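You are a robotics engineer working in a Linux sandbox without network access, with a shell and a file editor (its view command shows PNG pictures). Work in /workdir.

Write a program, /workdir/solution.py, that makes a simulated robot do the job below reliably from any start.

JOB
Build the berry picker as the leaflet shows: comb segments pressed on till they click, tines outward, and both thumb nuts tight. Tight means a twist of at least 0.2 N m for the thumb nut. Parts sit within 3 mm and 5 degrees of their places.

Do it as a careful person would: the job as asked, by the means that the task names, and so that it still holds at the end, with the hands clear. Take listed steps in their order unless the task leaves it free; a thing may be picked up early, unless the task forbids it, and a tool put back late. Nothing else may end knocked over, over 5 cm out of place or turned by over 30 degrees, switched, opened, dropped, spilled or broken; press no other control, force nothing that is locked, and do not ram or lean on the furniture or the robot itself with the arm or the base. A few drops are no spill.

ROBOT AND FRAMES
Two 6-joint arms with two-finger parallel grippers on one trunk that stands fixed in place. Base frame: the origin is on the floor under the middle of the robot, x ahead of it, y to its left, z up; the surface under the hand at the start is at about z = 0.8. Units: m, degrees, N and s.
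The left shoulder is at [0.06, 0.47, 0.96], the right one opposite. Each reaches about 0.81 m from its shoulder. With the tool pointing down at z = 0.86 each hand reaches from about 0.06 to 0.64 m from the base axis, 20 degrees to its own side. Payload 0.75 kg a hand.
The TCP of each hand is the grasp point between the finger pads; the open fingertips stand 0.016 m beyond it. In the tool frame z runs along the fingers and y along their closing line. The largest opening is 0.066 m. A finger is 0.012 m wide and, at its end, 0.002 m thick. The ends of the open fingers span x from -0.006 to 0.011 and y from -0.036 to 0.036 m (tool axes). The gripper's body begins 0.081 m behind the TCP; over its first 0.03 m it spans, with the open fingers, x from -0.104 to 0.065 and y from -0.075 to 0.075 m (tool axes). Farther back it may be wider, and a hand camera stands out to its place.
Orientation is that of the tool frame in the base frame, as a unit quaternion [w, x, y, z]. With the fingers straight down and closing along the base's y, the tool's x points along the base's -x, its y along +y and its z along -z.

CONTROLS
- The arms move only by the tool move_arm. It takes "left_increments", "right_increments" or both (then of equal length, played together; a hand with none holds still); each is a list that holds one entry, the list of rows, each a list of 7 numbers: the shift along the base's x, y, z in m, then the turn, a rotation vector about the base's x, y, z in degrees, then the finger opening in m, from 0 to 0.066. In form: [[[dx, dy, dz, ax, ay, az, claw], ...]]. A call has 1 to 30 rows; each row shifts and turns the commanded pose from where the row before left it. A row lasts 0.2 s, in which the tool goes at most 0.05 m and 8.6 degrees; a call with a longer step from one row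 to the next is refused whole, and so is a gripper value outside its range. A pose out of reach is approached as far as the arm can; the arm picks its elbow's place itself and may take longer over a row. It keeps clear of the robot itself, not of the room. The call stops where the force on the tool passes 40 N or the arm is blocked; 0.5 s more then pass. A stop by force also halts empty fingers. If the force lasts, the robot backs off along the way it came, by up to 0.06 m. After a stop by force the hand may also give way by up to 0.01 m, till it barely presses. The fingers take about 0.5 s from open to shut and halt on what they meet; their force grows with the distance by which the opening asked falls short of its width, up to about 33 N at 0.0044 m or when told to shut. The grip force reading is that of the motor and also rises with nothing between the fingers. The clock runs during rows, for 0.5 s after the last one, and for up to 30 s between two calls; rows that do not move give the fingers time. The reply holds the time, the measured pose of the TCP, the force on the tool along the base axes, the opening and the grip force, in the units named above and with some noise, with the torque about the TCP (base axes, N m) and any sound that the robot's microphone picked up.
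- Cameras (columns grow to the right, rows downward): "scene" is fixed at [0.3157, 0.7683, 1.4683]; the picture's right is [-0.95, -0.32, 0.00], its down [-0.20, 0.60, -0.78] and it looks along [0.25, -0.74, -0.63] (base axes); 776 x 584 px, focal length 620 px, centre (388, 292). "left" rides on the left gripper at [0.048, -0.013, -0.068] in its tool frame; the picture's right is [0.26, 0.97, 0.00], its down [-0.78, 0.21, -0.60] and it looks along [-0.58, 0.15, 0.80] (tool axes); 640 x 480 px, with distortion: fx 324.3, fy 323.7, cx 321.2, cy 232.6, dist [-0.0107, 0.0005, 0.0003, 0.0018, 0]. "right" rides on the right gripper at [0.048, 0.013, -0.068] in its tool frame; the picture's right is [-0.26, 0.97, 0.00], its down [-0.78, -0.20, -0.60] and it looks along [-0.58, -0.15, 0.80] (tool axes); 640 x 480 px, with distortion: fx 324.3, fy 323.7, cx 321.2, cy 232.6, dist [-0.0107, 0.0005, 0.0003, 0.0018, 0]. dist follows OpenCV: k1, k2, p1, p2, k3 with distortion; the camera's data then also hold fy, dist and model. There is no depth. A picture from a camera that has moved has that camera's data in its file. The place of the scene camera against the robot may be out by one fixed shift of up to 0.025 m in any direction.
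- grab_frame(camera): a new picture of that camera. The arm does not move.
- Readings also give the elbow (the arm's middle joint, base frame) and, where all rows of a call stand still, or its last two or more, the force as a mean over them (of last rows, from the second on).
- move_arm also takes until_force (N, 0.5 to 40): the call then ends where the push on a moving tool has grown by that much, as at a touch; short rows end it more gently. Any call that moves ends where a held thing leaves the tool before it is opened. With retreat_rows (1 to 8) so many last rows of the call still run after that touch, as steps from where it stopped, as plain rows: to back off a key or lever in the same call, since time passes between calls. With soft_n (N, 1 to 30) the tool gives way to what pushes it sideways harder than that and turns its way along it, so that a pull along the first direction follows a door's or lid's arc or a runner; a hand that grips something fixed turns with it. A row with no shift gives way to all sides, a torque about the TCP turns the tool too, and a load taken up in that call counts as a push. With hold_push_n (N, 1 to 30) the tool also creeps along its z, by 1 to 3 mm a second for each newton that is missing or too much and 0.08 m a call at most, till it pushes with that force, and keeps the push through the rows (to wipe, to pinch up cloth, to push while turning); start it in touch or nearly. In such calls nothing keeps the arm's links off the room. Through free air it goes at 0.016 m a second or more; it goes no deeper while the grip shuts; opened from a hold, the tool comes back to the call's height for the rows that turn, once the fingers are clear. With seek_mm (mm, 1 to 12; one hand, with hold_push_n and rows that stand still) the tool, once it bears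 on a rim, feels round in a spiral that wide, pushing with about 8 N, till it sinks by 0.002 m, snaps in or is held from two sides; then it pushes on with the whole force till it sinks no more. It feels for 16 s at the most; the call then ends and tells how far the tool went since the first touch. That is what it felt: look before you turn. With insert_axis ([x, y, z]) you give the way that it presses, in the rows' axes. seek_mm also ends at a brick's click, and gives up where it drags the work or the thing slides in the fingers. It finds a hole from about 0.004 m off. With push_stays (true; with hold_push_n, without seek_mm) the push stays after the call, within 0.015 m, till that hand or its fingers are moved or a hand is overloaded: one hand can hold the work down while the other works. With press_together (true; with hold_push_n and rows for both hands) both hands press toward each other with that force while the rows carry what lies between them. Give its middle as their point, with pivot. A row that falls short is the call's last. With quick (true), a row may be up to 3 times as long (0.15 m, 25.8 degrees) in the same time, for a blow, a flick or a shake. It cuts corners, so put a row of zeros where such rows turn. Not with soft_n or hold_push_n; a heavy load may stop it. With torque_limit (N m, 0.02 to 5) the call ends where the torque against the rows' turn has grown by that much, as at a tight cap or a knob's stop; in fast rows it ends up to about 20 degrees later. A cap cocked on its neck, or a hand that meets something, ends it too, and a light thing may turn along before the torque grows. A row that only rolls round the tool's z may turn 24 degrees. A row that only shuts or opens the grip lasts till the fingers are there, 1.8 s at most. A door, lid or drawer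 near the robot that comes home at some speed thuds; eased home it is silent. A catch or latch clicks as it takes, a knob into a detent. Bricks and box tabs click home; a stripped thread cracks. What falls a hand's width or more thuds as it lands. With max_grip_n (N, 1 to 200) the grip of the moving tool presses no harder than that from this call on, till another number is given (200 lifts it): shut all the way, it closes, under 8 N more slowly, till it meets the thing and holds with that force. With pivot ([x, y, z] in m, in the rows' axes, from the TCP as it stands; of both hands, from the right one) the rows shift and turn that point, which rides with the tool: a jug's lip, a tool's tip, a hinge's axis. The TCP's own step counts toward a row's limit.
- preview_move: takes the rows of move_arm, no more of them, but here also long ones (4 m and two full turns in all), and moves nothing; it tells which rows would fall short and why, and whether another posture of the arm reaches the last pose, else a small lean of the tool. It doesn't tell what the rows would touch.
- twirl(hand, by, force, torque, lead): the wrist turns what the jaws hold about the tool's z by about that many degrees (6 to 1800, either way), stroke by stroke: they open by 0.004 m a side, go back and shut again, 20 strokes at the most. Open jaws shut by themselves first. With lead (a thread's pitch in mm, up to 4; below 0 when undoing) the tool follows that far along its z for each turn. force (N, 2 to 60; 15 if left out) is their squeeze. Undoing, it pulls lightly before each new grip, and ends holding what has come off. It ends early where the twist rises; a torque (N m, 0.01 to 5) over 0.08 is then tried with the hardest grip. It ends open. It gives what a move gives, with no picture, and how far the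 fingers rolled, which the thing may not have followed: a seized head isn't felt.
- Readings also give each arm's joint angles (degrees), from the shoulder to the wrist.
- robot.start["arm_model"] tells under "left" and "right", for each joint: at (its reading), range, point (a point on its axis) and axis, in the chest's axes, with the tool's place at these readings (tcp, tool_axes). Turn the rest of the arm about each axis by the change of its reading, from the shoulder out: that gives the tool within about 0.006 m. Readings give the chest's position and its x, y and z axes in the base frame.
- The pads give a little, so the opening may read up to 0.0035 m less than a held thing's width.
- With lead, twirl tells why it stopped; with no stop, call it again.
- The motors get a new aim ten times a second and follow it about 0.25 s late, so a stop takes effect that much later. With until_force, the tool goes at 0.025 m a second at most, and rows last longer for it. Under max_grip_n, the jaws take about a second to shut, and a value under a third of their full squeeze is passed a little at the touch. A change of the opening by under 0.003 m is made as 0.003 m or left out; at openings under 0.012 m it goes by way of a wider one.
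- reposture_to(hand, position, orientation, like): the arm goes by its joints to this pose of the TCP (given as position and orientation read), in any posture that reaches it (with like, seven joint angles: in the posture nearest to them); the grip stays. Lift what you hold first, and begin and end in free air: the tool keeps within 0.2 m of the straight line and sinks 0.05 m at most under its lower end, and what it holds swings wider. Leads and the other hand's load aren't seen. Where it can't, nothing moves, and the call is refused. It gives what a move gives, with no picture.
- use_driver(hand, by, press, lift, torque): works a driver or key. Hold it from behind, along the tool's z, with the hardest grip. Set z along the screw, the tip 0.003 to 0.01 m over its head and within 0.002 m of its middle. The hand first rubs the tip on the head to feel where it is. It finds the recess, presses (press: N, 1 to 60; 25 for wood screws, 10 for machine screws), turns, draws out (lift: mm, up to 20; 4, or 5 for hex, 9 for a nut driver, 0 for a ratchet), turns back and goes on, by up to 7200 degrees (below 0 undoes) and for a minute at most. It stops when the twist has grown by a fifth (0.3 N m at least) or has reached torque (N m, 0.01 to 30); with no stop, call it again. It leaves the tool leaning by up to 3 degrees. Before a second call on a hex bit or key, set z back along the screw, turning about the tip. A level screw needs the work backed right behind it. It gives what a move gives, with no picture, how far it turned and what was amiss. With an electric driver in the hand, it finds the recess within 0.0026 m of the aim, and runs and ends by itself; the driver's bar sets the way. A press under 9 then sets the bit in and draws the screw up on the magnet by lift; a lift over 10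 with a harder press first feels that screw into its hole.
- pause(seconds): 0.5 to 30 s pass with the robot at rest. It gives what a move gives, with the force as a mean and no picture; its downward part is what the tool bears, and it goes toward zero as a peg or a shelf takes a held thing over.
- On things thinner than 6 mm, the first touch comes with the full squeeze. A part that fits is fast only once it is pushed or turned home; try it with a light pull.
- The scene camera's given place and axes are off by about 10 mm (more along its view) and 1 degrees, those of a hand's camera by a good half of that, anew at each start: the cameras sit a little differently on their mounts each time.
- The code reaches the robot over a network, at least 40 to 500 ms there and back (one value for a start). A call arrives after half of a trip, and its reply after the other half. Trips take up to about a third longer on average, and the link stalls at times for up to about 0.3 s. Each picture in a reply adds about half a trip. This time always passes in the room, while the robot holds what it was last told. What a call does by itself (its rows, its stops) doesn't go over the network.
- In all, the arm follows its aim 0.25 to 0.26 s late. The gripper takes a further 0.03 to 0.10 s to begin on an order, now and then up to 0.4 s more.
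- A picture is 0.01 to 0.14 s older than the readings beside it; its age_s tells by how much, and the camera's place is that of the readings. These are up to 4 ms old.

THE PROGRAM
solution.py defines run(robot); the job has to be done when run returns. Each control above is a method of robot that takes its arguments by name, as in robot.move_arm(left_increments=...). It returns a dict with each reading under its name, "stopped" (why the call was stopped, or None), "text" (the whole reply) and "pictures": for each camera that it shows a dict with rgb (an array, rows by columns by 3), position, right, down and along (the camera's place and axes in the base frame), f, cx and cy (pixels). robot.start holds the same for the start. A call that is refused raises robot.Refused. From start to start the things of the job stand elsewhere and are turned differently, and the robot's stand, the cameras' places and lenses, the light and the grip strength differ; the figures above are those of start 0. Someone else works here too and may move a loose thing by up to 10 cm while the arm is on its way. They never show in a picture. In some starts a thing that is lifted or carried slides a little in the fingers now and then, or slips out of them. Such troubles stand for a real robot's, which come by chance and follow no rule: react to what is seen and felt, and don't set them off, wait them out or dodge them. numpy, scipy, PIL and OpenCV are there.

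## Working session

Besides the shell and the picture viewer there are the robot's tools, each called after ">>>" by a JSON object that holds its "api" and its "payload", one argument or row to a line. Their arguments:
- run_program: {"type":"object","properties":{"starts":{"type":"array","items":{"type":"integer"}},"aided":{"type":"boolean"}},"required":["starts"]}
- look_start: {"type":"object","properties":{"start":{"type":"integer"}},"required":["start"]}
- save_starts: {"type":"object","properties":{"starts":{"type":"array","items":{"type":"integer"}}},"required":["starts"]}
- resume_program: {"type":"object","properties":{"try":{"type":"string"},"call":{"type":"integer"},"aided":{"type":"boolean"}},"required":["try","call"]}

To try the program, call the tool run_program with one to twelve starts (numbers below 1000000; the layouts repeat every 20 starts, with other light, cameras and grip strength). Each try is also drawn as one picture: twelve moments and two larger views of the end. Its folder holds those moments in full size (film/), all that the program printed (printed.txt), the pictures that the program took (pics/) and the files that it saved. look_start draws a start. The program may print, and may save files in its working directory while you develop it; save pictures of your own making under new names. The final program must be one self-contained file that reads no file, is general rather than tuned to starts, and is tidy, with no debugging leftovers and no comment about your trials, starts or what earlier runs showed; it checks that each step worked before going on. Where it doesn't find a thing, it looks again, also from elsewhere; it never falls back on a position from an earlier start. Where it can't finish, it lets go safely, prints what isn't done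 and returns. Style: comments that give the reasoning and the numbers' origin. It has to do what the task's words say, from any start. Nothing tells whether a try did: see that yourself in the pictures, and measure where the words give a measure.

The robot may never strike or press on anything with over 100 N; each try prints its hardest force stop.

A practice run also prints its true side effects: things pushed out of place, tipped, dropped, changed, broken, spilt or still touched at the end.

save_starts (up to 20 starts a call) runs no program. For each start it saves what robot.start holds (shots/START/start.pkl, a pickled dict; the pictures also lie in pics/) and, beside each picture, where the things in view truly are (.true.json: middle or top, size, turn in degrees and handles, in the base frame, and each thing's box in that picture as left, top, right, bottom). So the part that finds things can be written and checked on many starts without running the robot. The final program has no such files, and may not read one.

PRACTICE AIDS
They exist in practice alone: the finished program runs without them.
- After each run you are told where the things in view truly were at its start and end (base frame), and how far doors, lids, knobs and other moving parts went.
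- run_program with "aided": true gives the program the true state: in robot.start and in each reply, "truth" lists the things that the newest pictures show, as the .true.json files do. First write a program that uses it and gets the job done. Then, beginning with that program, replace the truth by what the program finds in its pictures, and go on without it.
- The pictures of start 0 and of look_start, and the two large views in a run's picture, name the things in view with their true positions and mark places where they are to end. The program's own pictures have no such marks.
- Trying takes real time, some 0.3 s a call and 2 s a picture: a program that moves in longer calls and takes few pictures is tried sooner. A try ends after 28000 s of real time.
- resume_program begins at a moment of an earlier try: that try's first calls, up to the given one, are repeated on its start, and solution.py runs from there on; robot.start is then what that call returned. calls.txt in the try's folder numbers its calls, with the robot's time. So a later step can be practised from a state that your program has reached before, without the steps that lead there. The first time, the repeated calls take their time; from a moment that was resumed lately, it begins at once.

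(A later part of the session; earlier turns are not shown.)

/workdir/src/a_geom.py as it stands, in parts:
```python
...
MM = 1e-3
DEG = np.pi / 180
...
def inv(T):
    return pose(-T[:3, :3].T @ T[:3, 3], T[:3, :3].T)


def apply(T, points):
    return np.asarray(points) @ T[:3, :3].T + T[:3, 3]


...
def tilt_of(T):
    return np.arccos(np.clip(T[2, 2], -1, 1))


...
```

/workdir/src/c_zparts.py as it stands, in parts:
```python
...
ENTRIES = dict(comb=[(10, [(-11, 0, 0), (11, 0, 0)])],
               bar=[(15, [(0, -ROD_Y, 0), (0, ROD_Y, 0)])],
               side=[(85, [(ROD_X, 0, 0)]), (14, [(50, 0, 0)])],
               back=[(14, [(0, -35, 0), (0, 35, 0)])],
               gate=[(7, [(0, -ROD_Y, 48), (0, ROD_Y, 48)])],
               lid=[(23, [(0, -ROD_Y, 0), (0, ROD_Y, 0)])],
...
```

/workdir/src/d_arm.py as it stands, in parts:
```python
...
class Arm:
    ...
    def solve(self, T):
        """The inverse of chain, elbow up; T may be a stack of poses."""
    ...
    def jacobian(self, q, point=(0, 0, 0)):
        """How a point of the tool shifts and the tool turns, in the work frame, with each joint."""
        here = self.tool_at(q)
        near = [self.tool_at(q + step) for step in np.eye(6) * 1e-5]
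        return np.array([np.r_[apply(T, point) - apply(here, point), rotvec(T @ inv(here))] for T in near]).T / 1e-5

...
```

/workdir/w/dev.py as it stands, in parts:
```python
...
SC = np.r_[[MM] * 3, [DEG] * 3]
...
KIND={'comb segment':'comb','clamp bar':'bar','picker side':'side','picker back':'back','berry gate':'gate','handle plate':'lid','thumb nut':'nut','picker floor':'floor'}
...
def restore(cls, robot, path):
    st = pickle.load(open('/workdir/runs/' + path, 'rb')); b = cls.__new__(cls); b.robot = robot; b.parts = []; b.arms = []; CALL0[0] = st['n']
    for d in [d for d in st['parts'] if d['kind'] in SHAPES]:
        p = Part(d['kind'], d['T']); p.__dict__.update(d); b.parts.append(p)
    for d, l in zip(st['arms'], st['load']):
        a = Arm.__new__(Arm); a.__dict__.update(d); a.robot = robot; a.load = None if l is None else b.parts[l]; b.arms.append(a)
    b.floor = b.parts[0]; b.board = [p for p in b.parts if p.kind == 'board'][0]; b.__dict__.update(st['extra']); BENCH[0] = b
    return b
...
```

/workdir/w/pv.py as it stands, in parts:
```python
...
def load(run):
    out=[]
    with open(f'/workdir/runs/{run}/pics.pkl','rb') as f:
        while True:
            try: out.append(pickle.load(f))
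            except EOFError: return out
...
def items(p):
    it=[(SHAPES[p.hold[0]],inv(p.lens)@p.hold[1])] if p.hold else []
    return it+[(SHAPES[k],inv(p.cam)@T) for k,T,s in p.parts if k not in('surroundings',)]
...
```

View /workdir/w/a.png

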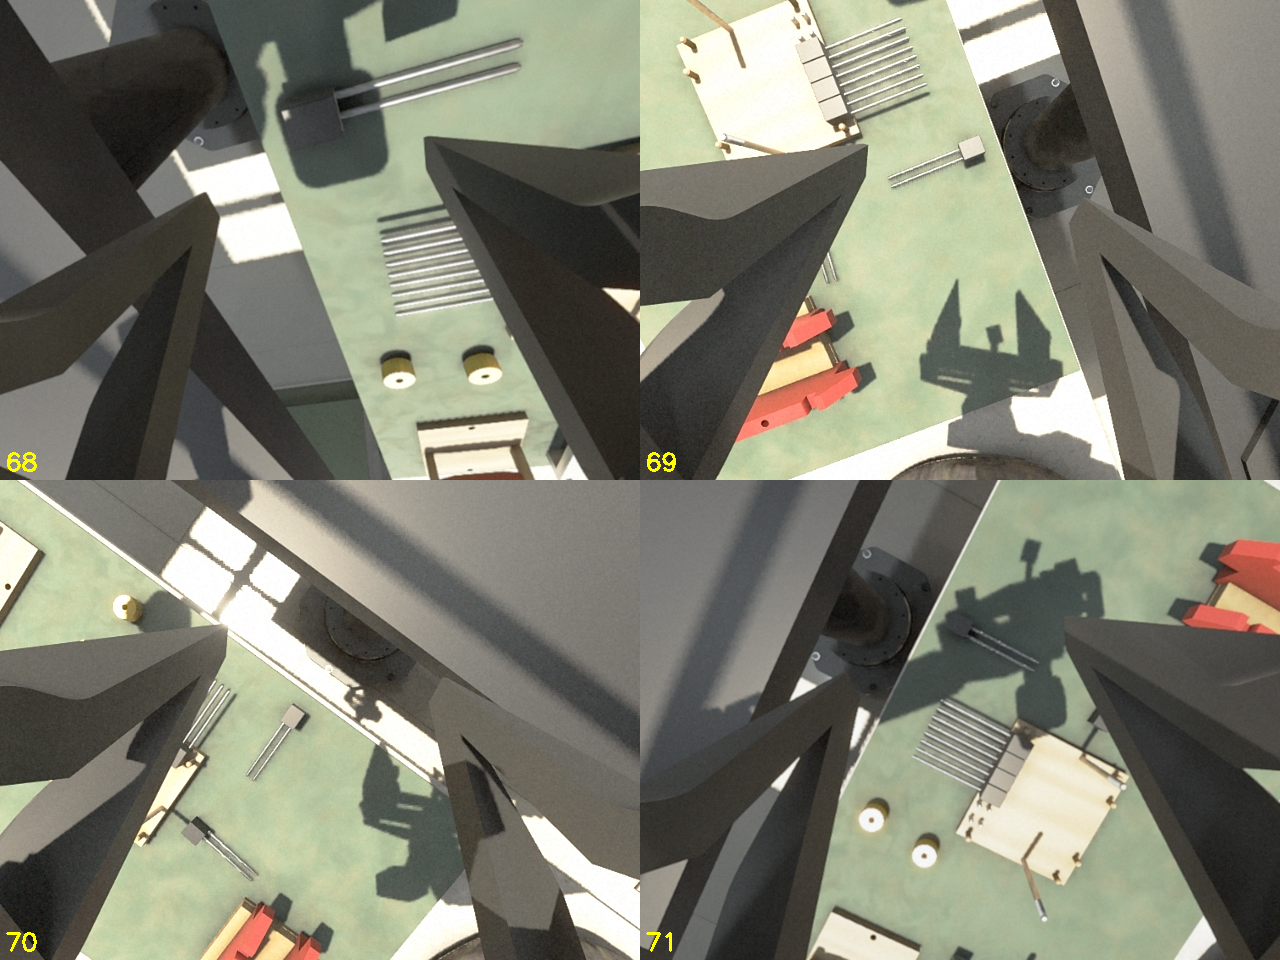

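```bash
cd /workdir && n=$(grep -n "^carry side" runs/028_start53/log.txt | head -1 | cut -d: -f1); sed -n "$n,\$p" runs/028_start53/log.txt | cut -c1-170 | grep -v "^TRUE" | head -120
```

```text
carry side left direct 0.0 lean 0 [0.08 0.28 0.01] [-0.    0.06  0.01]
  [pic 79 call 260]
   fit side 0.71 n108 [-0.2  0.   0.4  0.   0.  -0.1]
  [pic 80 call 262]
   fit side 0.70 n83 [ 0.2  0.1  0.7  0.1  0.1 -0. ]
   hover [ 0.98 -0.3   0.7  -0.    0.    0.08]
   at part [ 1.1  -0.53 -1.59  0.    0.22  0.02]
   gap 0.0122 0.013000000000000001
  [pic 81 call 268]
   fit held side 0.65 n63 [-0.1  0.1 -0.1 -0.1 -0.1 -0. ]
  [pic 82 call 270]
   fit held side 0.61 n63 [-0.1  0.1 -0.1 -0.1 -0.1 -0. ]
   fit floor 0.56 n461 [-0.6  0.5  0.2  0.  -0.   0.2]
   hover [0.06 0.35 1.11] [-0.01  0.01  0.03]
  [pic 83 call 273]
   fit held side 0.59 n63 [-0.   0.1  0.  -0.2 -0.2  0. ]
   fit floor 0.54 n462 [ 0.2  0.4  0.1  0.  -0.   0. ]
   miss [[-0.0, 0.0, 1.3]]
   ENTRY side 0 loops 1 next 3 sunk [[-0.6, -0.2, 6.6]] [0.9, 1.2, 2.7] time_s: 515.6
   hover [ 0.91 -0.33 -0.22] [ 0.02 -0.25 -0.05]
  [pic 84 call 278]
   fit held side 0.53 n63 [ 0.1  0.1 -0.1 -0.1 -0.3  0.1]
   fit      slid? 0.67 n64 [-0.2  0.1 -0.4 -0.1 -1.3  0.2]
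   fit floor 0.57 n236 [ 0.  -0.1  0.4  0.   0.1 -0. ]
   miss [[1.0, -0.1, -0.3]]
   ENTRY side 0 loops 1 next 3 sunk [[-0.1, -0.2, 5.6]] [1.5, -0.3, 3.1] time_s: 524.3
   seat [-0.07 -0.38  0.6 ] [2.5, -1.5, 11.2] time_s: 526.6
   push 5 [-0.07 -0.3   0.52] [-1.9, 1.6, 10.4] time_s: 528.2
  [pic 85 call 283]
   fit held side 0.54 n64 [-0.1  0.  -0.1 -0.  -0.  -0. ]
   fit floor 0.54 n155 [ 0.3 -0.5  0.3 -0.   0.1 -0.1]
   SEATED side [-0.34 -0.1   0.89  0.01 -0.08  0.05] False
  [pic 86 call 286]
   fit floor 0.50 n642 [-0.4  0.2  0.2  0.2 -0.   0.1]
   INSPECT side 0.62 0.63 n101 [-0.15  0.03  0.43 -0.01  0.19 -0.12] [ 0.11  0.15  0.84  0.08  0.12 -0.11]
TRUTH floor [0. 0. 0.] [('bar', -54.0, 0.0, 10.0, 180, 0), ('side', -1.0, 61.0, 10.0, 0, 0), ('comb', -54.5, -46.0, 10.0, 0, 0), ('comb', -54.5, -28.0, 11.0, 0, 1), ('com
CHECKPOINT 286 side 08:37:59 cpu 82 t 533.0 487.3
carry side left direct 2.4 lean 15 [0.08 0.22 0.01] [ 0.   -0.06  0.01]
  [pic 87 call 288]
   fit side 0.68 n78 [-0.4  0.2  0.4  0.1 -0.1  0.2]
  [pic 88 call 290]
   fit side 0.68 n67 [ 0.4 -0.3 -0.1  0.1  0.  -0.2]
   hover [ 1.03 -0.65  0.68 -0.23 -0.07 -0.09]
   at part [ 0.39  0.55 -1.39  0.05  0.23 -0.07]
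   gap 0.0125 0.013000000000000001
  [pic 89 call 296]
   fit held side 0.67 n42 [-0.1  0.  -0.1 -0.   0.   0.2]
  [pic 90 call 298]
   fit held side 0.61 n42 [-0.2  0.  -0.1 -0.   0.1  0.1]
   fit      slid? 0.71 n42 [ 1.4  0.4  2.6 -0.3 -1.4  0.5]
   fit floor 0.38 n622 [ 0.5  0.4  0.   0.  -0.   0.1]
   fit floor 0.38 n622 [ 0.5  0.4  0.   0.  -0.   0.1]
   hover [-2.12 -1.68  0.38] [-0.14  0.2   0.01]
  [pic 91 call 301]
   fit held side 0.58 n42 [-0.2  0.  -0.1  0.   0.   0.1]
   fit      slid? 0.67 n42 [ 1.3  0.4  2.5 -0.2 -1.3  0.5]
   fit floor 0.37 n600 [-0.  -0.2  0.3  0.   0.1 -0.2]
   fit floor 0.36 n601 [-0.   0.   0.1  0.   0.1 -0.1]
   miss [[-1.9, -1.4, 0.1]]
   hover [ 0.11 -1.04  4.2 ] [-0.11 -0.36  0.03]
  [pic 92 call 305]
   fit held side 0.60 n42 [-0.2  0.  -0.1 -0.   0.   0.1]
   fit      slid? 0.69 n42 [ 1.2  0.4  2.3 -0.2 -1.3  0.5]
   fit floor 0.36 n600 [-0.1  0.2 -0.3 -0.  -0.   0.1]
   fit floor 0.36 n600 [-0.1  0.3 -0.3 -0.  -0.   0.1]
   miss [[0.2, -1.3, 4.8]]
   hover [-0.83  0.73 -4.91] [ 0.39  0.05 -0.3 ]
  [pic 93 call 309]
   fit held side 0.60 n42 [-0.2  0.  -0.1 -0.   0.1  0.1]
   fit      slid? 0.70 n42 [ 1.2  0.4  2.3 -0.2 -1.3  0.5]
   fit floor 0.37 n558 [ 0.2  0.   0.  -0.   0.  -0. ]
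   fit floor 0.36 n558 [ 0.2  0.   0.  -0.   0.  -0. ]
   miss [[-1.1, 0.7, -5.2]]
   ENTRY side 0 loops 3 next 3 sunk [[-1.7, -0.1, 0.8]] [10.0, -17.3, 4.8] time_s: 571.9
   ENTRY side 0 loops 3 next None sunk [[2.1, -1.3, 6.5]] [-5.4, 8.3, 2.8] time_s: 573.6
   hover [-3.78 -5.03  4.2 ] [-0.52  0.   -0.5 ]
  [pic 94 call 315]
   fit held side 0.23 n40 [ 0.1  0.  -0.2 -0.   0.2  0.1]
   fit      slid? 0.36 n45 [-7.9  0.   5.5 -0.   6.2  0.2]
   fit floor 0.43 n419 [ 0.2 -0.9 -0.3 -0.   0.2  0.2]
   fit floor 0.44 n420 [ 0.2 -0.9 -0.3 -0.   0.2  0.2]
   miss [[-4.2, -4.3, 4.7]]
   hover [-1.96 -0.9   1.52] [-0.08  0.05 -0.25]
  [pic 95 call 319]
   fit held side 0.18 n39 [-0.   0.2 -0.  -0.1  0.   0.2]
   fit      slid? 0.24 n42 [-0.9  0.2  5.6 -0.1 -1.3  0.3]
   NOT SEEN in the hand
   fit floor 0.44 n400 [ 0.6 -0.4 -0.2  0.   0.3  0.3]
   fit floor 0.43 n400 [ 0.6 -0.4 -0.2  0.   0.3  0.3]
   miss [[-2.9, -0.8, 1.5]]
   hover [-0.46 -2.79  1.53] [-0.41 -0.11 -0.07]
  [pic 96 call 323]
   fit held side 0.12 n40 [-0.1  0.2  0.1 -0.2 -0.1  0.3]
   fit      slid? 0.20 n45 [-5.   0.2 -1.  -0.2  6.2  0.3]
   NOT SEEN in the hand
   fit floor 0.43 n392 [ 0.8 -0.1 -0.3 -0.   0.2  0.5]
   fit floor 0.43 n392 [ 0.8 -0.1 -0.3 -0.   0.2  0.5]
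   miss [[-1.8, -3.2, 1.6]]
   ENTRY side 0 loops 3 next 3 sunk [[2.8, 3.5, 2.6]] [0.2, -5.1, 11.1] time_s: 593.6
   ENTRY side 0 loops 3 next None sunk [[2.6, 3.3, 2.5]] [2.2, -6.9, 13.2] time_s: 595.2
   hover [-0.    1.28 -2.02] [ 0.34  0.15 -0.03]
  [pic 97 call 329]
   fit held side 0.10 n40 [-0.1  0.3  0.2 -0.2 -0.1  0.3]
   NOT SEEN in the hand
   fit floor 0.47 n394 [ 1.8 -0.8 -0.2 -0.   0.3  1. ]
   miss [[-2.8, 1.1, -2.1]]
   hover [-1.7  -1.41 -2.96] [-0.38  0.23 -0.17]
  [pic 98 call 333]
   fit held side 0.11 n40 [ 0.   0.3  0.1 -0.2 -0.1  0.4]
   NOT SEEN in the hand
   fit floor 0.45 n387 [ 0.7 -0.7 -0.4 -0.   0.2  0.6]
   fit floor 0.45 n387 [ 0.7 -0.6 -0.4 -0.   0.2  0.6]
   miss [[-3.0, -1.4, -2.8]]
   hover [1.43 1.31 3.34] [-0.04 -0.23  0.54]
  [pic 99 call 337]
   fit held side 0.11 n39 [ 0.1  0.3 -0.2 -0.2  0.1  0.3]
   fit      slid? 0.17 n46 [ 0.2  0.2 -5.3 -0.2  2.4  0.2]
   NOT SEEN in the hand
   fit floor 0.46 n403 [ 1.  -0.4 -0.2 -0.   0.3  0.4]
   miss [[-0.0, 1.2, 3.2]]
```

```bash
cd /workdir && n=$(grep -n "^carry side" runs/028_start55/log.txt | sed -n 2p | cut -d: -f1); sed -n "$n,\$p" runs/028_start55/log.txt | cut -c1-150 | grep -v "^TRUE\|\[pic" | head -70; ls runs/028_start55 | head -30; sed -n 298,315p runs/028_start53/calls.txt | cut -c1-200
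```

```text
carry side left direct 4.5 lean 25 [0.08 0.28 0.01] [-0.   -0.06  0.01]
   fit side 0.59 n129 [ 0.2 -0.4 -0.1 -0.2  0.1  0.1]
   fit side 0.59 n119 [-0.4 -0.1 -0.1 -0.2  0.2 -0. ]
   hover [ 0.32  0.81 -0.03 -0.21  0.18 -0.14]
   at part [-1.11  0.    0.95  0.28 -0.39  0.15]
   gap 0.0123 0.013000000000000001
   fit held side 0.13 n88 [-0.2  0.6  0.1 -0.  -0.2  0.3]
   fit      slid? 0.26 n87 [  1.9   0.1 -13.7   0.3   5.5  -0.2]
   fit held side 0.30 n87 [-0.2  0.7  0.1  0.1 -0.2  0.4]
   fit      slid? 0.48 n87 [  2.    0.2 -13.6   0.4   5.4  -0.1]
   fit floor 0.46 n722 [ 2.5 -1.4 -0.1  0.  -0.  -1.5]
   hover [-0.57  0.06 -0.42] [-0.05  0.05  0.09]
   fit held side 0.28 n88 [-0.2  0.7  0.1  0.  -0.2  0.4]
   fit      slid? 0.43 n90 [ -8.    0.2 -10.4   0.2  13.6  -0.1]
   fit floor 0.46 n641 [-0.4  0.  -0.3  0.   0.   0. ]
   miss [[-0.1, -0.1, -0.3]]
   ENTRY side 0 loops 1 next 3 sunk [[-0.1, 0.2, 5.5]] [11.1, -19.0, 1.0] time_s: 592.1
   hover [ 0.65  0.81 -0.92] [0.12 0.23 0.11]
   fit held side 0.21 n88 [-0.1  0.5  0.2 -0.1 -0.3  0.3]
   fit      slid? 0.36 n90 [  2.    0.1 -12.4   0.2   1.9  -0.1]
   fit floor 0.47 n417 [-0.3 -0.5  0.5  0.1  0.  -0.3]
   miss [[1.3, 1.7, -1.6]]
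   hover [-0.02 -1.19  5.85] [-0.27 -0.35 -0.09]
   fit held side 0.21 n82 [-0.3  1.   0.1  0.  -0.2  0.7]
   fit      slid? 0.36 n89 [  1.    0.5 -13.4   0.3   4.2   0.2]
   fit floor 0.44 n435 [-0.9 -0.6  0.6  0.1 -0.  -0.5]
   fit floor 0.45 n435 [-0.9 -0.3  0.3  0.  -0.  -0.6]
   miss [[1.5, -0.2, 5.7]]
   hover [ 0.8   1.25 -3.42] [-0.1   0.15  0.06]
   fit held side 0.17 n81 [-0.3  0.6  0.  -0.2 -0.2  0.4]
   fit      slid? 0.32 n92 [ -8.2   0.1 -10.5  -0.   13.8  -0.1]
   fit floor 0.48 n413 [-0.1  0.1  0.5  0.1  0.  -0.1]
   miss [[1.0, 1.1, -3.3]]
   ENTRY side 0 loops 3 next 3 sunk [[-2.6, 0.1, -1.5]] [2.2, -3.9, 10.1] time_s: 611.8
   ENTRY side 0 loops 3 next None sunk [[-2.6, -0.4, -1.3]] [-4.1, 9.8, 7.1] time_s: 613.5
   hover [-0.24  1.21 -1.94] [0.37 0.21 0.32]
   fit held side 0.21 n83 [-0.2  0.1  0.1 -0.4 -0.2  0.1]
   fit      slid? 0.38 n92 [  1.6  -0.4 -13.1  -0.2   2.3  -0.3]
   fit floor 0.47 n417 [-1.3 -0.1  0.3  0.   0.  -0.7]
   miss [[1.9, 1.9, -1.8]]
   hover [ 0.39  0.09 -1.53] [ 0.22 -0.03 -0.33]
   fit held side 0.16 n82 [-0.2  0.2  0.1 -0.4 -0.2  0.2]
   fit      slid? 0.34 n92 [  0.9  -0.3 -13.3  -0.1   2.9  -0.2]
   fit floor 0.46 n414 [-0.7 -0.2  0.2  0.   0.1 -0.5]
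   miss [[1.6, 0.7, -1.4]]
   hover [ 0.57 -0.82  6.27] [-0.36 -0.63  0.12]
   fit held side 0.20 n80 [-0.2  0.8  0.1 -0.2 -0.2  0.5]
   fit      slid? 0.34 n91 [ -6.8   0.2 -11.6   0.   11.1   0. ]
   fit floor 0.43 n435 [-0.5 -0.4  0.3  0.   0.1 -0.4]
   fit floor 0.42 n436 [-0.5 -0.4  0.3  0.   0.  -0.5]
   miss [[1.5, -0.2, 6.2]]
   ENTRY side 1 loops 3 next 3 sunk [[-2.2, 2.2, -11.6]] [-1.6, -1.8, 16.6] time_s: 632.4
   ENTRY side 1 loops 3 next None sunk [[-2.3, 2.2, -11.8]] [-1.0, 1.3, 10.6] time_s: 634.0
   hover [-0.36 -0.3  -2.76] [ 0.23  0.4  -0.05]
   fit held side 0.21 n81 [-0.2  0.6  0.1 -0.2 -0.3  0.4]
   fit      slid? 0.37 n88 [  1.    0.1 -13.3   0.1   4.1  -0.1]
   fit floor 0.45 n418 [-1.1 -0.6  0.2  0.   0.1 -0.7]
   fit floor 0.42 n419 [-1.2 -0.4 -0.  -0.   0.1 -0.8]
   miss [[1.5, 0.8, -2.7]]
   hover [-1.07  0.38 -1.68] [ 0.03  0.2  -0.  ]
   fit held side 0.17 n81 [-0.2  0.5  0.1 -0.2 -0.2  0.3]
   fit      slid? 0.31 n87 [  0.8  -0.1 -13.8   0.1   6.4  -0.2]
   fit floor 0.43 n421 [-1.4 -0.9  0.1 -0.   0.2 -0.9]
   fit floor 0.40 n424 [-1.5 -0.7 -0.2 -0.1  0.1 -1.1]
   miss [[1.3, 1.9, -1.6]]
   hover [ 1.01 -0.68  6.17] [-0.41 -0.53  0.09]
   fit held side 0.20 n81 [-0.3  0.8  0.1 -0.1 -0.2  0.5]
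   fit      slid? 0.34 n88 [  0.5   0.3 -13.2   0.1   4.6   0.1]
   fit floor 0.42 n434 [-0.4 -0.7 -0.   0.   0.1 -0.4]
   fit floor 0.40 n433 [-0.4 -0.9  0.3  0.1  0.1 -0.4]
calls.txt
ck_117.pkl
ck_151.pkl
ck_178.pkl
ck_227.pkl
ck_258.pkl
ck_288.pkl
ck_40.pkl
ck_417.pkl
ck_425.pkl
ck_432.pkl
ck_440.pkl
ck_447.pkl
ck_454.pkl
ck_462.pkl
ck_66.pkl
ck_92.pkl
film
film.png
log.txt
pics
pics.pkl
printed.txt
solution.py
298 552.8 s grab_frame
299 554.6 s reposture_to
300 557.3 s move_arm
301 557.5 s grab_frame
302 559.5 s move_arm
303 560.3 s reposture_to
304 563.0 s move_arm
305 563.1 s grab_frame
306 564.8 s move_arm
307 565.6 s reposture_to
308 568.2 s move_arm
309 568.3 s grab_frame
310 571.9 s move_arm
311 573.6 s move_arm
312 575.6 s move_arm
313 576.5 s reposture_to
314 579.1 s move_arm
315 579.3 s grab_frame
```

```bash
cd /workdir/w && python pv.py 028_start53 90,91,92,93,94,96 full
```

```text
(no output)
```

View /workdir/w/a.png

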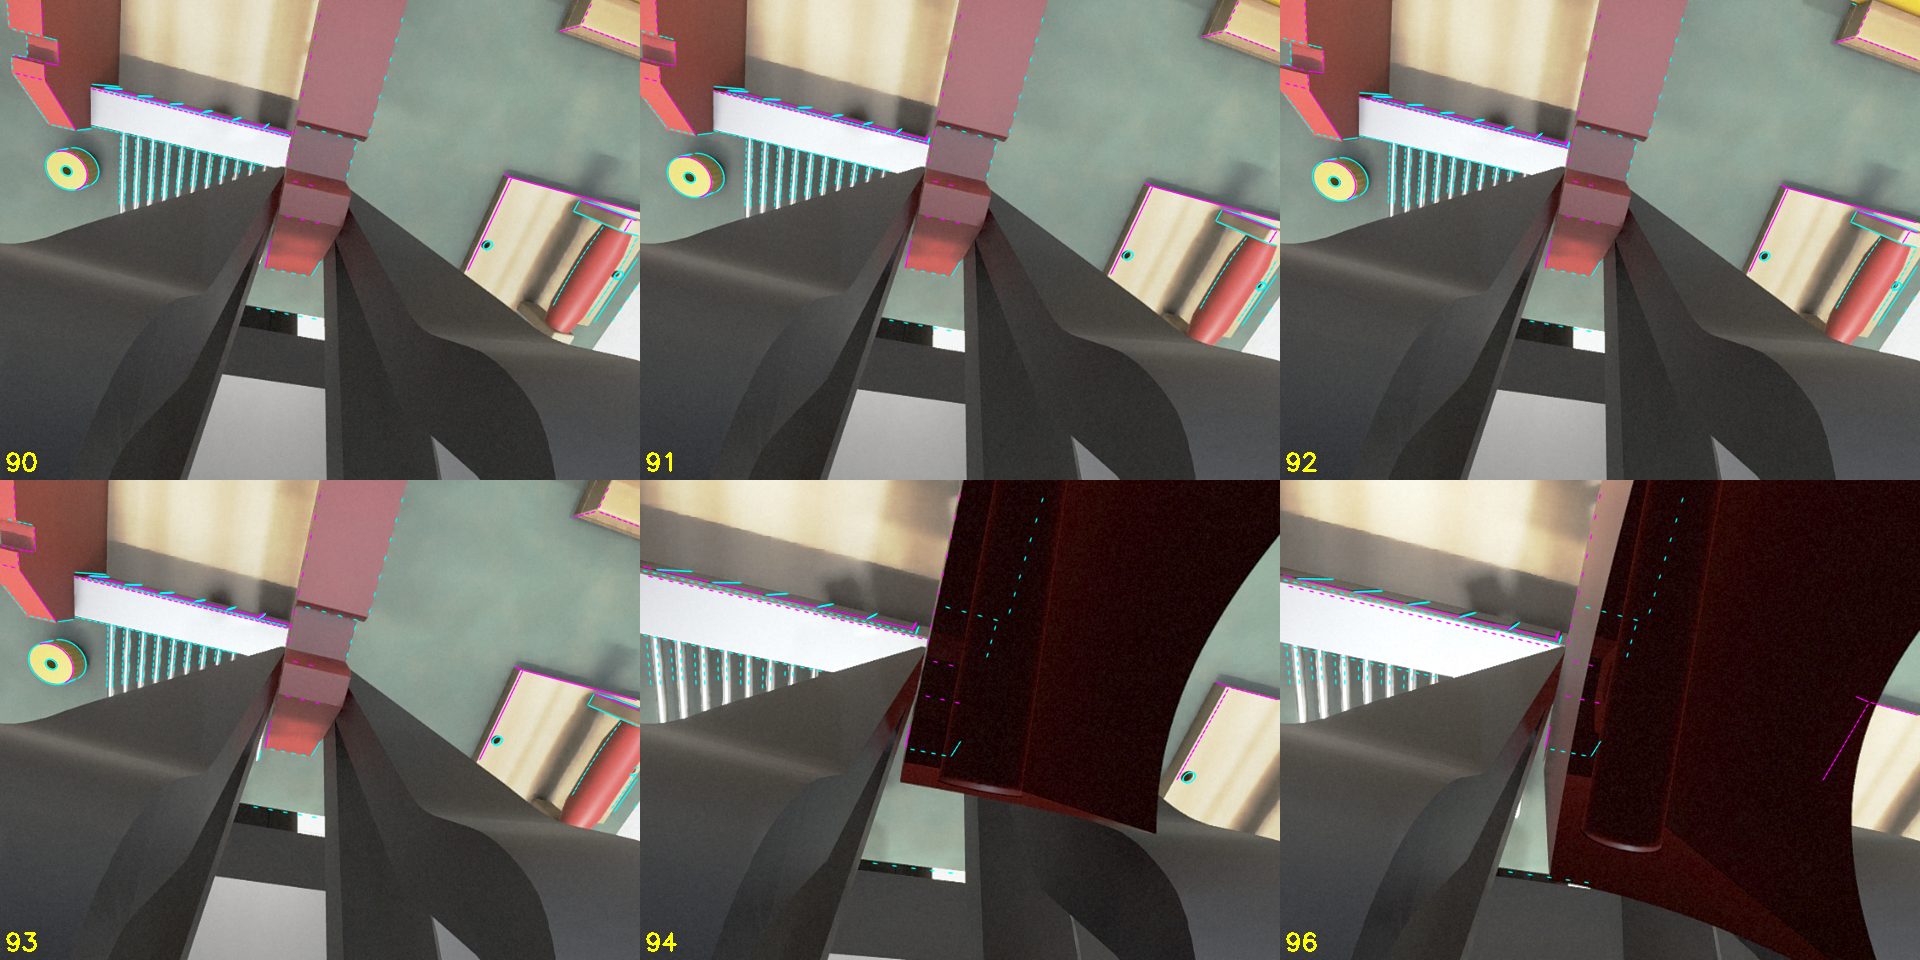

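```bash
cd /workdir/w && cat > t46.py <<'E'
from pv import *
import re,glob
# hover errors against the elbow angle, all runs of a batch
rows=[]
for d in sorted(glob.glob('/workdir/runs/028_start*')):
    D=[ {k:v for k,v in x.items() if k in('q','arm','hold')} for x in load(d.split('/')[-1])]
    L=open(d+'/log.txt').read().split('\n')
    for i,l in enumerate(L):
        if l.startswith('   hover') and l.count('[')==2 and '[pic' in L[i+1]:
            n=int(L[i+1].split()[1]);h=np.array(re.findall(r'-?\d+\.\d*',l),float)
            rows.append((d[-2:],n,D[n]['hold'][0],D[n]['arm'],D[n]['q']/DEG,h))
pickle.dump(rows,open('hov.pkl','wb'))
for r in rows:
    if r[0]=='53' and r[1] in(83,84,91,92,93): print(*r)
el=np.array([r[4][2] for r in rows]);h=np.array([r[5] for r in rows]);ok=np.array([not(r[0] in('53','55') and r[2]=='side') for r in rows])
for lo,hi in[(0,32),(32,36),(36,40),(40,45),(45,50),(50,60),(60,80),(80,150)]:
    m=(el>=lo)&(el<hi)&ok
    if m.any(): print(lo,hi,m.sum(),np.sqrt((h[m,:3]**2).mean(0)),np.abs(h[m,:3]).max(0))
E
python t46.py
```

```text
53 83 side left [  42.93   30.53   62.15    3.37   87.48 -133.29] [ 0.06  0.35  1.11 -0.01  0.01  0.03]
53 84 side left [  43.16   33.05   71.93    2.83   75.13 -132.94] [ 0.91 -0.33 -0.22  0.02 -0.25 -0.05]
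53 91 side left [  60.25   41.2    46.64  -10.55   85.17 -115.66] [-2.12 -1.68  0.38 -0.14  0.2   0.01]
53 92 side left [  60.23   41.11   46.18  -10.93   85.44 -115.96] [ 0.11 -1.04  4.2  -0.11 -0.36  0.03]
53 93 side left [  60.11   40.93   48.21  -10.8    84.12 -115.99] [-0.83  0.73 -4.91  0.39  0.05 -0.3 ]
32 36 6 [0.76 1.6  5.04] [1.25 2.52 9.6 ]
36 40 4 [0.63 0.76 0.3 ] [1.08 1.44 0.4 ]
40 45 21 [0.99 0.67 1.77] [3.29 2.17 4.06]
45 50 30 [0.59 1.04 2.33] [1.37 2.07 6.3 ]
50 60 72 [0.84 1.15 2.75] [ 2.05  5.59 14.37]
60 80 55 [0.68 0.9  2.37] [ 1.74  4.56 15.1 ]
80 150 9 [0.6  0.66 0.57] [1.09 1.07 1.12]
```

```bash
cd /workdir/w && python -c "
import pickle,numpy as np
np.set_printoptions(precision=1,suppress=True,linewidth=200)
for r in pickle.load(open('hov.pkl','rb')):
    if not(r[0] in('53','55') and r[2]=='side') and (abs(r[5][2])>2 or np.hypot(*r[5][:2])>1.8): print(*r)
"
```

```text
40 30 comb left [ 51.6  51.2  46.1  -3.1  82.3 143.7] [ 0.1 -2.   2.  -0.2 -0.3 -0. ]
40 53 comb left [ 51.7  50.7  48.1   6.5  69.6 141.3] [-0.6 -1.2  3.  -0.1 -0.5  0.1]
40 54 comb left [ 51.4  50.9  47.9   7.3  69.6 140.6] [ 0.5 -1.4  2.2 -0.5  0.  -0.1]
40 62 comb left [ 51.8  51.8  46.3   9.4  67.2 139.7] [ 0.9 -1.4  6.3 -0.2 -0.7 -0.2]
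40 63 comb left [ 52.   51.9  46.4   9.3  67.1 139.8] [-0.  -2.   5.  -0.2 -0.6 -0.1]
40 78 side left [  50.2   38.4   51.1  -13.8   80.6 -127.6] [-0.4 -0.2 -3.1 -0.1  0.3 -0.1]
40 104 back left [ 35.9  57.2  32.1  23.3  74.6 -55.9] [ 0.9  1.8 -1.4  0.2  0.2  0.3]
40 113 gate right [ 48.2  44.5  51.4   8.3  68.8 137.5] [ 1.9  5.6 14.4  1.7 -0.9  0.1]
40 114 gate right [ 48.3  44.6  51.1   8.3  69.1 136.8] [ 1.4  5.  13.9  1.4 -1.   0.1]
40 115 gate right [ 44.6  37.   69.7  24.7  49.8 123.6] [ 1.4  4.6 15.1  1.4 -0.9 -0.1]
40 122 lid right [  59.8   46.9   41.1  -28.2   75.4 -116.2] [-3.3  0.2  1.2 -0.1  0.5 -0.2]
40 123 lid right [  59.7   46.8   42.6  -28.9   73.8 -116. ] [ 0.1 -0.5 -4.1 -0.3 -0.1  0. ]
40 164 nut right [  47.1   42.4   51.2   -5.8   69.4 -166.4] [-1.3  1.1 -2.3 -0.3 -0.   0.1]
41 33 comb left [ 51.7  52.9  46.9  16.8  59.5 136.5] [ 0.3  0.9 -3.1  0.2  0.1 -0.1]
42 49 comb left [ 58.4  53.   42.9   3.8  74.  145.2] [ 0.3 -0.3  2.3 -0.1 -0.1  0. ]
42 98 back right [ 40.1  44.5  53.3  11.4  72.1 126.6] [ 0.3 -1.  -2.3  0.   0.1 -0.4]
42 107 gate right [ 51.9  40.9  58.7  -0.4  79.4 140.5] [ 1.8 -0.4  0.8  0.1  0.2 -0.1]
43 48 comb left [ 56.4  53.5  42.1   7.9  76.1 146.3] [ 1.2  0.   2.5 -0.1 -0.1 -0.2]
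43 67 comb right [ 54.7  39.2  70.   -8.1  76.9 -33. ] [ 1.6 -1.  -0.3 -0.3  0.3 -0.2]
43 95 side right [  52.8   22.5   77.9  -15.4   68.  -123.3] [ 0.4  0.9 -3.  -0.1  0.1 -0.1]
43 96 side right [  52.8   22.    77.6  -15.3   68.7 -123.5] [-0.9  0.   2.2  0.   0.1  0.3]
43 104 back right [ 41.7  43.7  55.3   9.   68.9 130. ] [-0.5  0.1 -3.1 -0.2  0.1 -0. ]
43 111 gate right [ 54.1  41.   59.8  -4.5  77.4 145.8] [-1.7 -1.  -4.2 -0.8  0.4  0.2]
43 112 gate right [ 54.   40.7  58.9  -4.3  77.6 146. ] [ 0.3  2.2  3.   0.1 -0.5 -0.1]
45 56 comb right [ 39.4  44.3  58.8   4.5  77.2 127.6] [-1.6 -1.  -2.1 -0.1  0.3 -0.1]
45 57 comb right [ 39.3  44.7  57.5   4.5  77.6 127.1] [ 1.7  1.   0.7  0.2 -0.   0.1]
45 60 comb right [ 39.4  44.1  58.3   4.4  77.3 127.2] [-0.1  0.7  2.5  0.3  0.   0.1]
47 52 comb left [ 57.7  48.2  51.5  -4.2  79.7 -34.7] [ 0.4 -2.4  5.2 -0.2 -0.2  0.1]
47 70 comb left [ 58.3  49.9  48.5  -1.3  76.6 145.3] [-0.1 -2.1  2.9 -0.4 -0.3  0.1]
47 71 comb left [ 58.   50.3  48.9  -1.1  76.2 144.9] [ 1.1 -0.2 -3.5 -0.1 -0.   0.1]
48 36 comb left [ 55.7  49.8  48.5   5.6  75.3 144.5] [ 0.3 -1.2  4.  -0.  -0.4 -0.2]
48 44 comb left [ 55.6  49.8  49.8   8.2  70.9 143.3] [ 1.4 -0.   2.1 -0.  -0.3 -0.2]
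48 104 back right [ 36.   43.4  58.9  30.1  65.2 109.8] [ 1.1 -1.6 -0.4 -0.2 -0.5  0.1]
52 26 comb left [ 50.5  48.7  51.4   6.1  71.  140.6] [ 2.   0.4  0.2  0.  -0.1  0.1]
52 71 comb right [ 43.6  38.8  69.5   5.2  72.7 132.7] [ 1.7 -0.5  0.5  0.1 -0.1 -0.2]
52 110 back left [ 37.7  58.8  34.3  32.8  63.2 -58.7] [ 0.1  1.3 -9.6  0.7  0.1  0.2]
52 111 back left [ 37.5  58.3  34.9  33.1  63.2 -58.8] [ 0.4  2.5 -6.7  0.5  0.2 -0.1]
52 112 back left [ 37.6  57.6  35.6  33.   63.2 -58.8] [-0.8  1.6 -3.3  0.6  0.1 -0.4]
53 29 comb left [ 50.6  34.5  76.7   2.6  68.9 -36. ] [ 0.2 -1.9  1.  -0.2 -0.3 -0.3]
53 56 comb left [ 53.8  42.6  62.8   2.8  74.7 147.8] [-0.8 -0.3 -3.9  0.5 -0.  -0.1]
53 57 comb left [ 53.5  41.9  62.9   3.3  74.7 147.6] [ 0.6 -1.1  2.4 -0.4 -0.2  0.1]
54 90 side right [  47.8   37.8   51.6   -9.2   83.1 -136.9] [ 1.1 -0.4 -2.5 -0.   0.1 -0.2]
54 103 side right [  34.1   26.9   69.2   -2.7   83.2 -151. ] [ 0.2  0.1 -2.4 -0.1  0.  -0. ]
54 105 side right [  34.2   29.4   78.1   -2.8   71.5 -150.9] [-0.2 -0.5  2.3 -0.  -0.1 -0.1]
55 62 comb left [ 51.2  51.9  44.8   0.9  80.  138.1] [ 0.6 -2.2  3.1 -0.3 -0.5 -0.1]
55 70 bar right [ 50.6  52.7  41.3  11.   74.9 143.9] [-0.2 -0.9 -3.1 -0.4  0.2 -0.2]
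55 71 bar right [ 50.3  51.8  43.   11.8  73.9 142.2] [-1.8  0.1 -1.7  0.1  0.2 -0. ]
```

```bash
cd /workdir/w && cat > t47.py <<'E'
from pv import *
import glob
CEN=dict(comb=(-38.5,0,9),bar=(0,0,14),side=(0,0,31),back=(0,0,31),gate=(0,0,26),lid=(0,0,26),nut=(0,0,8))
def floorF(d): return pickle.load(open(sorted(glob.glob(d+'/ck_*.pkl'))[0],'rb'))['extra']['F']
if __name__=='__main__':
  for d in sorted(glob.glob('/workdir/runs/%s_start*'%sys.argv[1])):
    F=floorF(d);last=None
    for i,x in enumerate(load(d.split('/')[-1])):
        if not x['hold']: last=None;continue
        k,h=x['hold'];T=x['tool']@h;c=apply(T,np.array(CEN[k])*MM)
        tt=[(np.linalg.norm(apply(inv(F),t['centre'])-c),j) for j,t in enumerate(x['truth']) if KIND.get(t['name'])==k]
        if not tt or min(tt)[0]>.05: continue
        t=x['truth'][min(tt)[1]];ct=apply(inv(F),t['centre']);loc=apply(inv(x['tool']),ct)/MM
        if (last is None and np.linalg.norm(ct-c)>3.5*MM) or (last is not None and last[0]==k and np.linalg.norm(loc-last[1])>2.5 and x['call']-last[2]<7):
            print(d[-2:],i,k,'true-believed',(ct-c)/MM,'tilt',t['tilt'],'believed',round(tilt_of(T)/DEG),'moved in tool',None if last is None else loc-last[1],'z %.0f'%(ct[2]/MM))
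        last=k,loc,x['call']
E
python t47.py 028
```

```text
40 21 comb true-believed [ 0.31 -0.31 -1.91] tilt 0 believed 0 moved in tool [ 0.53 -0.85  3.48] z 43
40 113 gate true-believed [-3.32 -9.05 -0.24] tilt 22 believed 2 moved in tool [-8.97 -3.25 -1.44] z 70
40 115 gate true-believed [-2.58 -8.79 -0.54] tilt 22 believed 2 moved in tool [-6.27  0.98 -2.5 ] z 70
40 116 gate true-believed [-2.69  0.99  1.37] tilt 7 believed 0 moved in tool [ 8.85 -0.01  3.68] z 45
41 86 comb true-believed [1.18 0.83 4.06] tilt 0 believed 0 moved in tool None z 42
42 109 gate true-believed [-0.4  -1.07  3.27] tilt 2 believed 1 moved in tool [-0.19 -0.23 -3.31] z 45
43 114 gate true-believed [ 1.48 -1.09  3.05] tilt 2 believed 0 moved in tool [-1.76  1.48 -1.66] z 45
43 150 lid true-believed [-0.24 -1.57 -1.92] tilt 3 believed 0 moved in tool [ 0.47 -0.58  2.56] z 51
48 21 comb true-believed [-0.17  1.04 -1.58] tilt 1 believed 0 moved in tool [-1.36 -0.07  3.14] z 44
48 103 back true-believed [ 2.08 -2.6   0.37] tilt 1 believed 0 moved in tool [-3.52  1.56 -1.63] z 112
48 115 gate true-believed [ 1.29 -1.22  4.29] tilt 4 believed 1 moved in tool [ 0.23  0.82 -3.71] z 45
53 94 side true-believed [-14.68   0.81  43.47] tilt 61 believed 1 moved in tool [ -2.85   0.18 -45.9 ] z 107
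53 95 side true-believed [-17.26  -0.06  45.67] tilt 64 believed 0 moved in tool [-2.09  0.47 -2.78] z 106
55 84 side true-believed [ -1.83  -0.48 -14.55] tilt 1 believed 1 moved in tool None z 49
```

```bash
cd /workdir && n=$(grep -n "^carry bar" runs/028_start44/log.txt | sed -n 1p | cut -d: -f1); sed -n "$n,\$p" runs/028_start44/log.txt | cut -c1-170 | grep -v "\[pic" | head -50; grep -h "SLID" -B2 runs/028_start4[038]/log.txt | cut -c1-120; grep "DROPPED" -B12 runs/028_start43/log.txt | cut -c1-200
```

```text
carry bar right direct 0.0 lean 0 [ 0.   -0.21 -0.  ] [-0.06  0.    0.01]
   fit bar 0.81 n99 [-0.7 -0.1  0.1 -0.  -0.1 -0.1]
   fit bar 0.65 n119 [-0.1  0.2  0.1 -0.  -0.1 -0. ]
   hover [-0.01  1.08 -0.14 -0.01  0.03  0.27]
   at part [ 0.56 -0.03 -0.71  0.09  0.32 -0.17]
   gap 0.0191 0.019600000000000003
   fit held bar 0.67 n91 [-0.  -0.1 -0.2 -0.2 -0.1 -0.1]
   fit held bar 0.64 n93 [ 0.1 -0.1 -0.2 -0.2 -0.1  0.1]
   fit floor 0.45 n435 [ 0.6  0.2 -0.4  0.1  0.1 -0.1]
   hover [0.48 0.14 0.64] [ 0.41  0.08 -0.09]
   fit held bar 0.62 n94 [ 0.1 -0.2 -0.2 -0.2 -0.1  0.1]
   fit floor 0.51 n373 [-0.   0.  -0.2  0.   0.1 -0.1]
   miss [[0.5, 0.0, 0.1], [0.5, 0.0, 1.0]]
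   ENTRY bar 0 loops 1 next 3 sunk [[-1.4, -0.0, 0.2], [-2.1, -0.0, 0.3]] [1.2, 0.8, 9.8] time_s: 503.9
   ENTRY bar 0 loops 1 next None sunk [[-1.0, 3.0, 4.3], [-1.6, 3.0, 6.5]] [-2.0, -4.6, 3.7] time_s: 505.5
   seat [ 1.52 -1.99  8.67] [0.4, -0.5, 18.9] time_s: 507.7
   push 5 [ 1.51 -1.98  8.68] [-5.0, -8.8, 10.3] time_s: 509.3
   fit held bar 0.24 n84 [ 0.3  0.2  0.3  0.4 -0.1 -0.9]
   fit      slid? 0.60 n97 [ 0.3  3.2 -1.1  7.1 -0.1 -0.2]
   SLID
   fit floor 0.47 n338 [-0.5 -0.1  0.3 -0.1 -0.1  0. ]
   SEATED bar [ 2.13  0.43  7.81  6.85 -0.29 -0.63] False
TROUBLE the bar does not go home
TRUE [('bar', -55.0, 2.0, 33.0, -91.0, 6), ('side', 80.0, 280.0, 37.0, -90.0, 0), ('side', 80.0, 220.0, 37.0, -90.0, 0), ('back', 130.0, -250.0, 37.0, -90.0, 0), ('gate',
CHECKPOINT 274 trouble 08:35:28 cpu 73 t 424.0 510.5
   fit held bar 0.64 n85 [-0.   0.   0.  -0.1 -0.1  0.1]
   put down [0.44 0.01 2.41 0.14 0.13 0.1 ]
carry bar right direct 0.0 lean 0 [-0.05 -0.14  0.  ] [-0.06  0.    0.01]
   fit bar 0.83 n99 [-0.6 -0.2 -0.2 -0.  -0.1  0. ]
   fit bar 0.78 n99 [-0.   0.6 -0.3 -0.  -0.1  0. ]
   hover [ 1.17 -1.06 -0.77  0.13 -0.21  0.1 ]
   at part [ 0.37 -0.49  0.41  0.04  0.18 -0.17]
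   gap 0.0191 0.019600000000000003
STOPPED time_s: 539.2 | stopped in row 8 (right hand): the held thing left the tool; the commanded pose is now the measured one [3.5, 3.5, 1.4]
DROPPED bar [-0.05 -0.14  0.03]
TROUBLE the bar is not where it was
TRUE [('bar', -80.0, -176.0, 14.0, -26.0, 180), ('side', 80.0, 280.0, 37.0, -90.0, 0), ('side', 80.0, 220.0, 37.0, -90.0, 0), ('back', 130.0, -250.0, 37.0, -90.0, 0), ('g
CHECKPOINT 294 trouble 08:36:36 cpu 74 t 424.0 540.0
found bar 1.03 [ -79. -175.   -0.] 63 0
carry bar right direct 0.0 lean 0 [-0.08 -0.18 -0.  ] [-0.06  0.    0.01]
   fit bar 0.59 n97 [-1.9 -0.3 -0.4 -0.  -0.  -0.5]
   fit bar 0.48 n99 [ 0.3 -0.5  0.  -0.  -0.   0.6]
   hover [ 1.94 -0.37  0.35  0.09  0.09  0.21]
   at part [ 0.64 -1.47 -0.63  0.16  0.13 -0.33]
   gap 0.0 0.019600000000000003
TROUBLE the bar is not where it was
TRUE [('bar', -80.0, -176.0, 14.0, -26.0, 180), ('side', 80.0, 280.0, 37.0, -90.0, 0), ('side', 80.0, 220.0, 37.0, -90.0, 0), ('back', 130.0, -250.0, 37.0, -90.0, 0), ('g
CHECKPOINT 311 trouble 08:37:15 cpu 75 t 424.0 563.3
found nut 1.17 [-145.  103.   -0.] 9 0
found lid 1.04 [ -90. -280.   -0.] 0 0
   fit held comb 0.31 n120 [-0.1 -0.1 -0.8  0.2  0.1 -0.1]
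   fit      slid? 0.62 n118 [ 0.   0.8 -3.3 -0.2  0.1 -0.2]
   SLID
--
   fit held comb 0.52 n84 [ 0.  -0.1  0.1 -0.  -0.   0.1]
   fit      slid? 0.73 n124 [-0.1 -0.5  0.8 -1.2  0.   0.1]
   SLID
--
   fit held gate 0.20 n59 [ 0.2 -0.1 -0.1 -0.1  0.1 -0.2]
   fit      slid? 0.45 n65 [ -0.  -13.4   0.4 -15.6   0.    0. ]
   SLID
--
   fit held gate 0.31 n41 [-0.3 -0.4  0.4 -0.6  0.8  0.7]
   fit      slid? 0.59 n41 [-0.8 -1.   3.5 -1.4  1.  -0. ]
   SLID
CHECKPOINT 417 gate 08:50:04 cpu 96 t 679.1 877.2
carry lid right direct 0.5 lean 10 [-0.11 -0.27 -0.  ] [0.01 0.   0.07]
  [pic 116 call 419]
   fit lid 0.70 n263 [ 0.6  0.6 -0.5  0.2 -0.  -0. ]
  [pic 117 call 421]
   fit lid 0.63 n215 [ 0.4 -0.2 -0.3  0.1  0.1  0. ]
   hover [-1.79 -0.1  -0.91  0.46 -0.34 -0.17]
   at part [ 0.18  0.56  0.34 -0.11  0.09 -0.05]
   gap 0.0208 0.022
  [pic 118 call 427]
   fit held lid 0.51 n179 [-0.2  0.8 -0.2  1.1 -0.   0.1]
STOPPED time_s: 901.3 | stopped in row 4 (right hand): the held thing left the tool; the commanded pose is now the measured one [-1.1, -0.6, -0.4]
DROPPED lid [-0.11 -0.28  0.09]
```

```bash
cd /workdir/w && cat > t48.py <<'E'
from pv import *
import re,glob
rows=[]
for d in sorted(glob.glob('/workdir/runs/028_start*')):
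    b=restore(Builder,None,sorted(glob.glob(d+'/ck_*.pkl'))[0].split('runs/')[1])
    D=load(d.split('/')[-1])
    L=open(d+'/log.txt').read().split('\n');k=0
    for i,l in enumerate(L):
        if l.startswith('carry'): k=0
        if l.startswith('   hover') and l.count('[')==2 and '[pic' in L[i+1]:
            n=int(L[i+1].split()[1]);h=np.array(re.findall(r'-?\d+\.\d*',l),float)*SC;x=D[n];arm=b.arms[x['arm']=='right']
            kind=x['hold'][0];pt=apply(x['hold'][1],np.mean(ENTRIES[kind][0][1],0)*MM)
            dq=np.linalg.solve(arm.jacobian(x['q'],pt),h)
            rows.append((d[-2:],n,kind,x['arm'],k,x['q']/DEG,dq/DEG,h/SC));k+=1
pickle.dump(rows,open('hov.pkl','wb'))
for r in rows:
    if r[0] in('53','47','40') and r[1]<(94 if r[0]!='40' else 70): print(*r[:5],r[5][1:3].round(),r[6])
E
python t48.py
```

```text
40 22 comb left 0 [43. 61.] [-0.24  0.1  -0.29  0.3   0.11 -0.29]
40 23 comb left 1 [43. 61.] [-0.01 -0.14 -0.01 -0.05 -0.03  0.13]
40 30 comb left 0 [51. 46.] [ 0.16  0.03 -0.46 -0.11  0.09  0.16]
40 31 comb left 1 [51. 47.] [ 0.03 -0.05  0.24  0.01 -0.14  0.19]
40 38 comb left 0 [51. 48.] [ 0.13 -0.21  0.29 -0.24 -0.4   0.34]
40 45 comb left 0 [50. 49.] [ 0.06  0.02 -0.32  0.02  0.02  0.11]
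40 46 comb left 1 [50. 50.] [-0.02 -0.07  0.44  0.1  -0.28  0.1 ]
40 53 comb left 0 [51. 48.] [ 0.25 -0.44  0.27 -0.38 -0.29  0.33]
40 54 comb left 1 [51. 48.] [-0.09 -0.03 -0.26  0.39 -0.01 -0.25]
40 55 comb left 2 [51. 48.] [ 0.07  0.3  -0.31 -0.34  0.42  0.32]
40 62 comb left 0 [52. 46.] [ 0.15 -0.4  -0.39 -0.44  0.18  0.07]
40 63 comb left 1 [52. 46.] [ 0.26 -0.32 -0.3  -0.43  0.05  0.2 ]
40 64 comb left 2 [52. 47.] [-0.05  0.09  0.15  0.09 -0.06  0.2 ]
47 38 comb left 0 [39. 69.] [ 0.17  0.09 -0.1  -0.14 -0.04  0.09]
47 45 comb left 0 [44. 60.] [ 0.05  0.07  0.17  0.16 -0.04 -0.18]
47 52 comb left 0 [48. 51.] [ 0.12  0.08 -1.15 -0.04  0.77  0.17]
47 53 comb left 1 [48. 53.] [-0.07 -0.28  0.52 -0.   -0.48 -0.08]
47 60 comb left 0 [51. 48.] [ 0.15 -0.34  0.28 -0.09 -0.39  0.47]
47 61 comb left 1 [51. 47.] [-0.03  0.4  -0.66 -0.04  0.49 -0.16]
47 68 comb left 0 [50. 49.] [-0.03 -0.18 -0.02 -0.1   0.48  0.05]
47 69 comb left 1 [50. 49.] [ 0.04 -0.05 -0.02  0.21 -0.02  0.05]
47 70 comb left 2 [50. 48.] [ 0.17 -0.2  -0.14 -0.11 -0.17  0.24]
47 71 comb left 3 [50. 49.] [-0.08  0.3   0.11  0.02 -0.48  0.03]
47 72 comb left 4 [50. 49.] [-0.02 -0.22  0.52 -0.15 -0.42 -0.03]
47 83 comb left 0 [51. 48.] [ 0.09  0.08 -0.07 -0.06 -0.1   0.25]
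53 22 comb left 0 [31. 83.] [-0.    0.18 -0.17  0.07  0.02 -0.  ]
53 29 comb left 0 [35. 77.] [ 0.16 -0.   -0.19 -0.11 -0.12 -0.07]
53 30 comb left 1 [35. 77.] [-0.09  0.1  -0.18  0.05  0.13  0.1 ]
53 37 comb left 0 [37. 72.] [ 0.11 -0.04  0.11 -0.08 -0.24  0.11]
53 44 comb left 0 [41. 66.] [ 0.21  0.18 -0.3  -0.27  0.1   0.25]
53 45 comb left 1 [41. 66.] [-0.04  0.16 -0.35  0.17  0.4  -0.2 ]
53 56 comb left 0 [43. 63.] [ 0.21  0.51 -0.17 -0.31  0.01  0.2 ]
53 57 comb left 1 [42. 63.] [-0.01 -0.29  0.08  0.09 -0.27  0.06]
53 68 comb left 0 [48. 52.] [ 0.12  0.36 -0.95 -0.04  0.61 -0.05]
53 69 comb left 1 [48. 53.] [ 0.15 -0.07  0.39 -0.17 -0.39  0.13]
53 76 bar right 0 [46. 53.] [-0.08  0.17  0.    0.16  0.12  0.13]
53 83 side left 0 [31. 62.] [-0.04 -0.06 -0.12  0.01  0.17 -0.01]
53 84 side left 1 [33. 72.] [ 0.05  0.04 -0.02 -0.2  -0.19  0.05]
53 91 side left 0 [41. 47.] [ 0.17  0.13 -0.38  0.22  0.27  0.14]
53 92 side left 1 [41. 46.] [ 0.16  0.02 -0.7  -0.28  0.44  0.07]
53 93 side left 2 [41. 48.] [ 0.07 -0.04  1.   -0.13 -0.63 -0.08]
```

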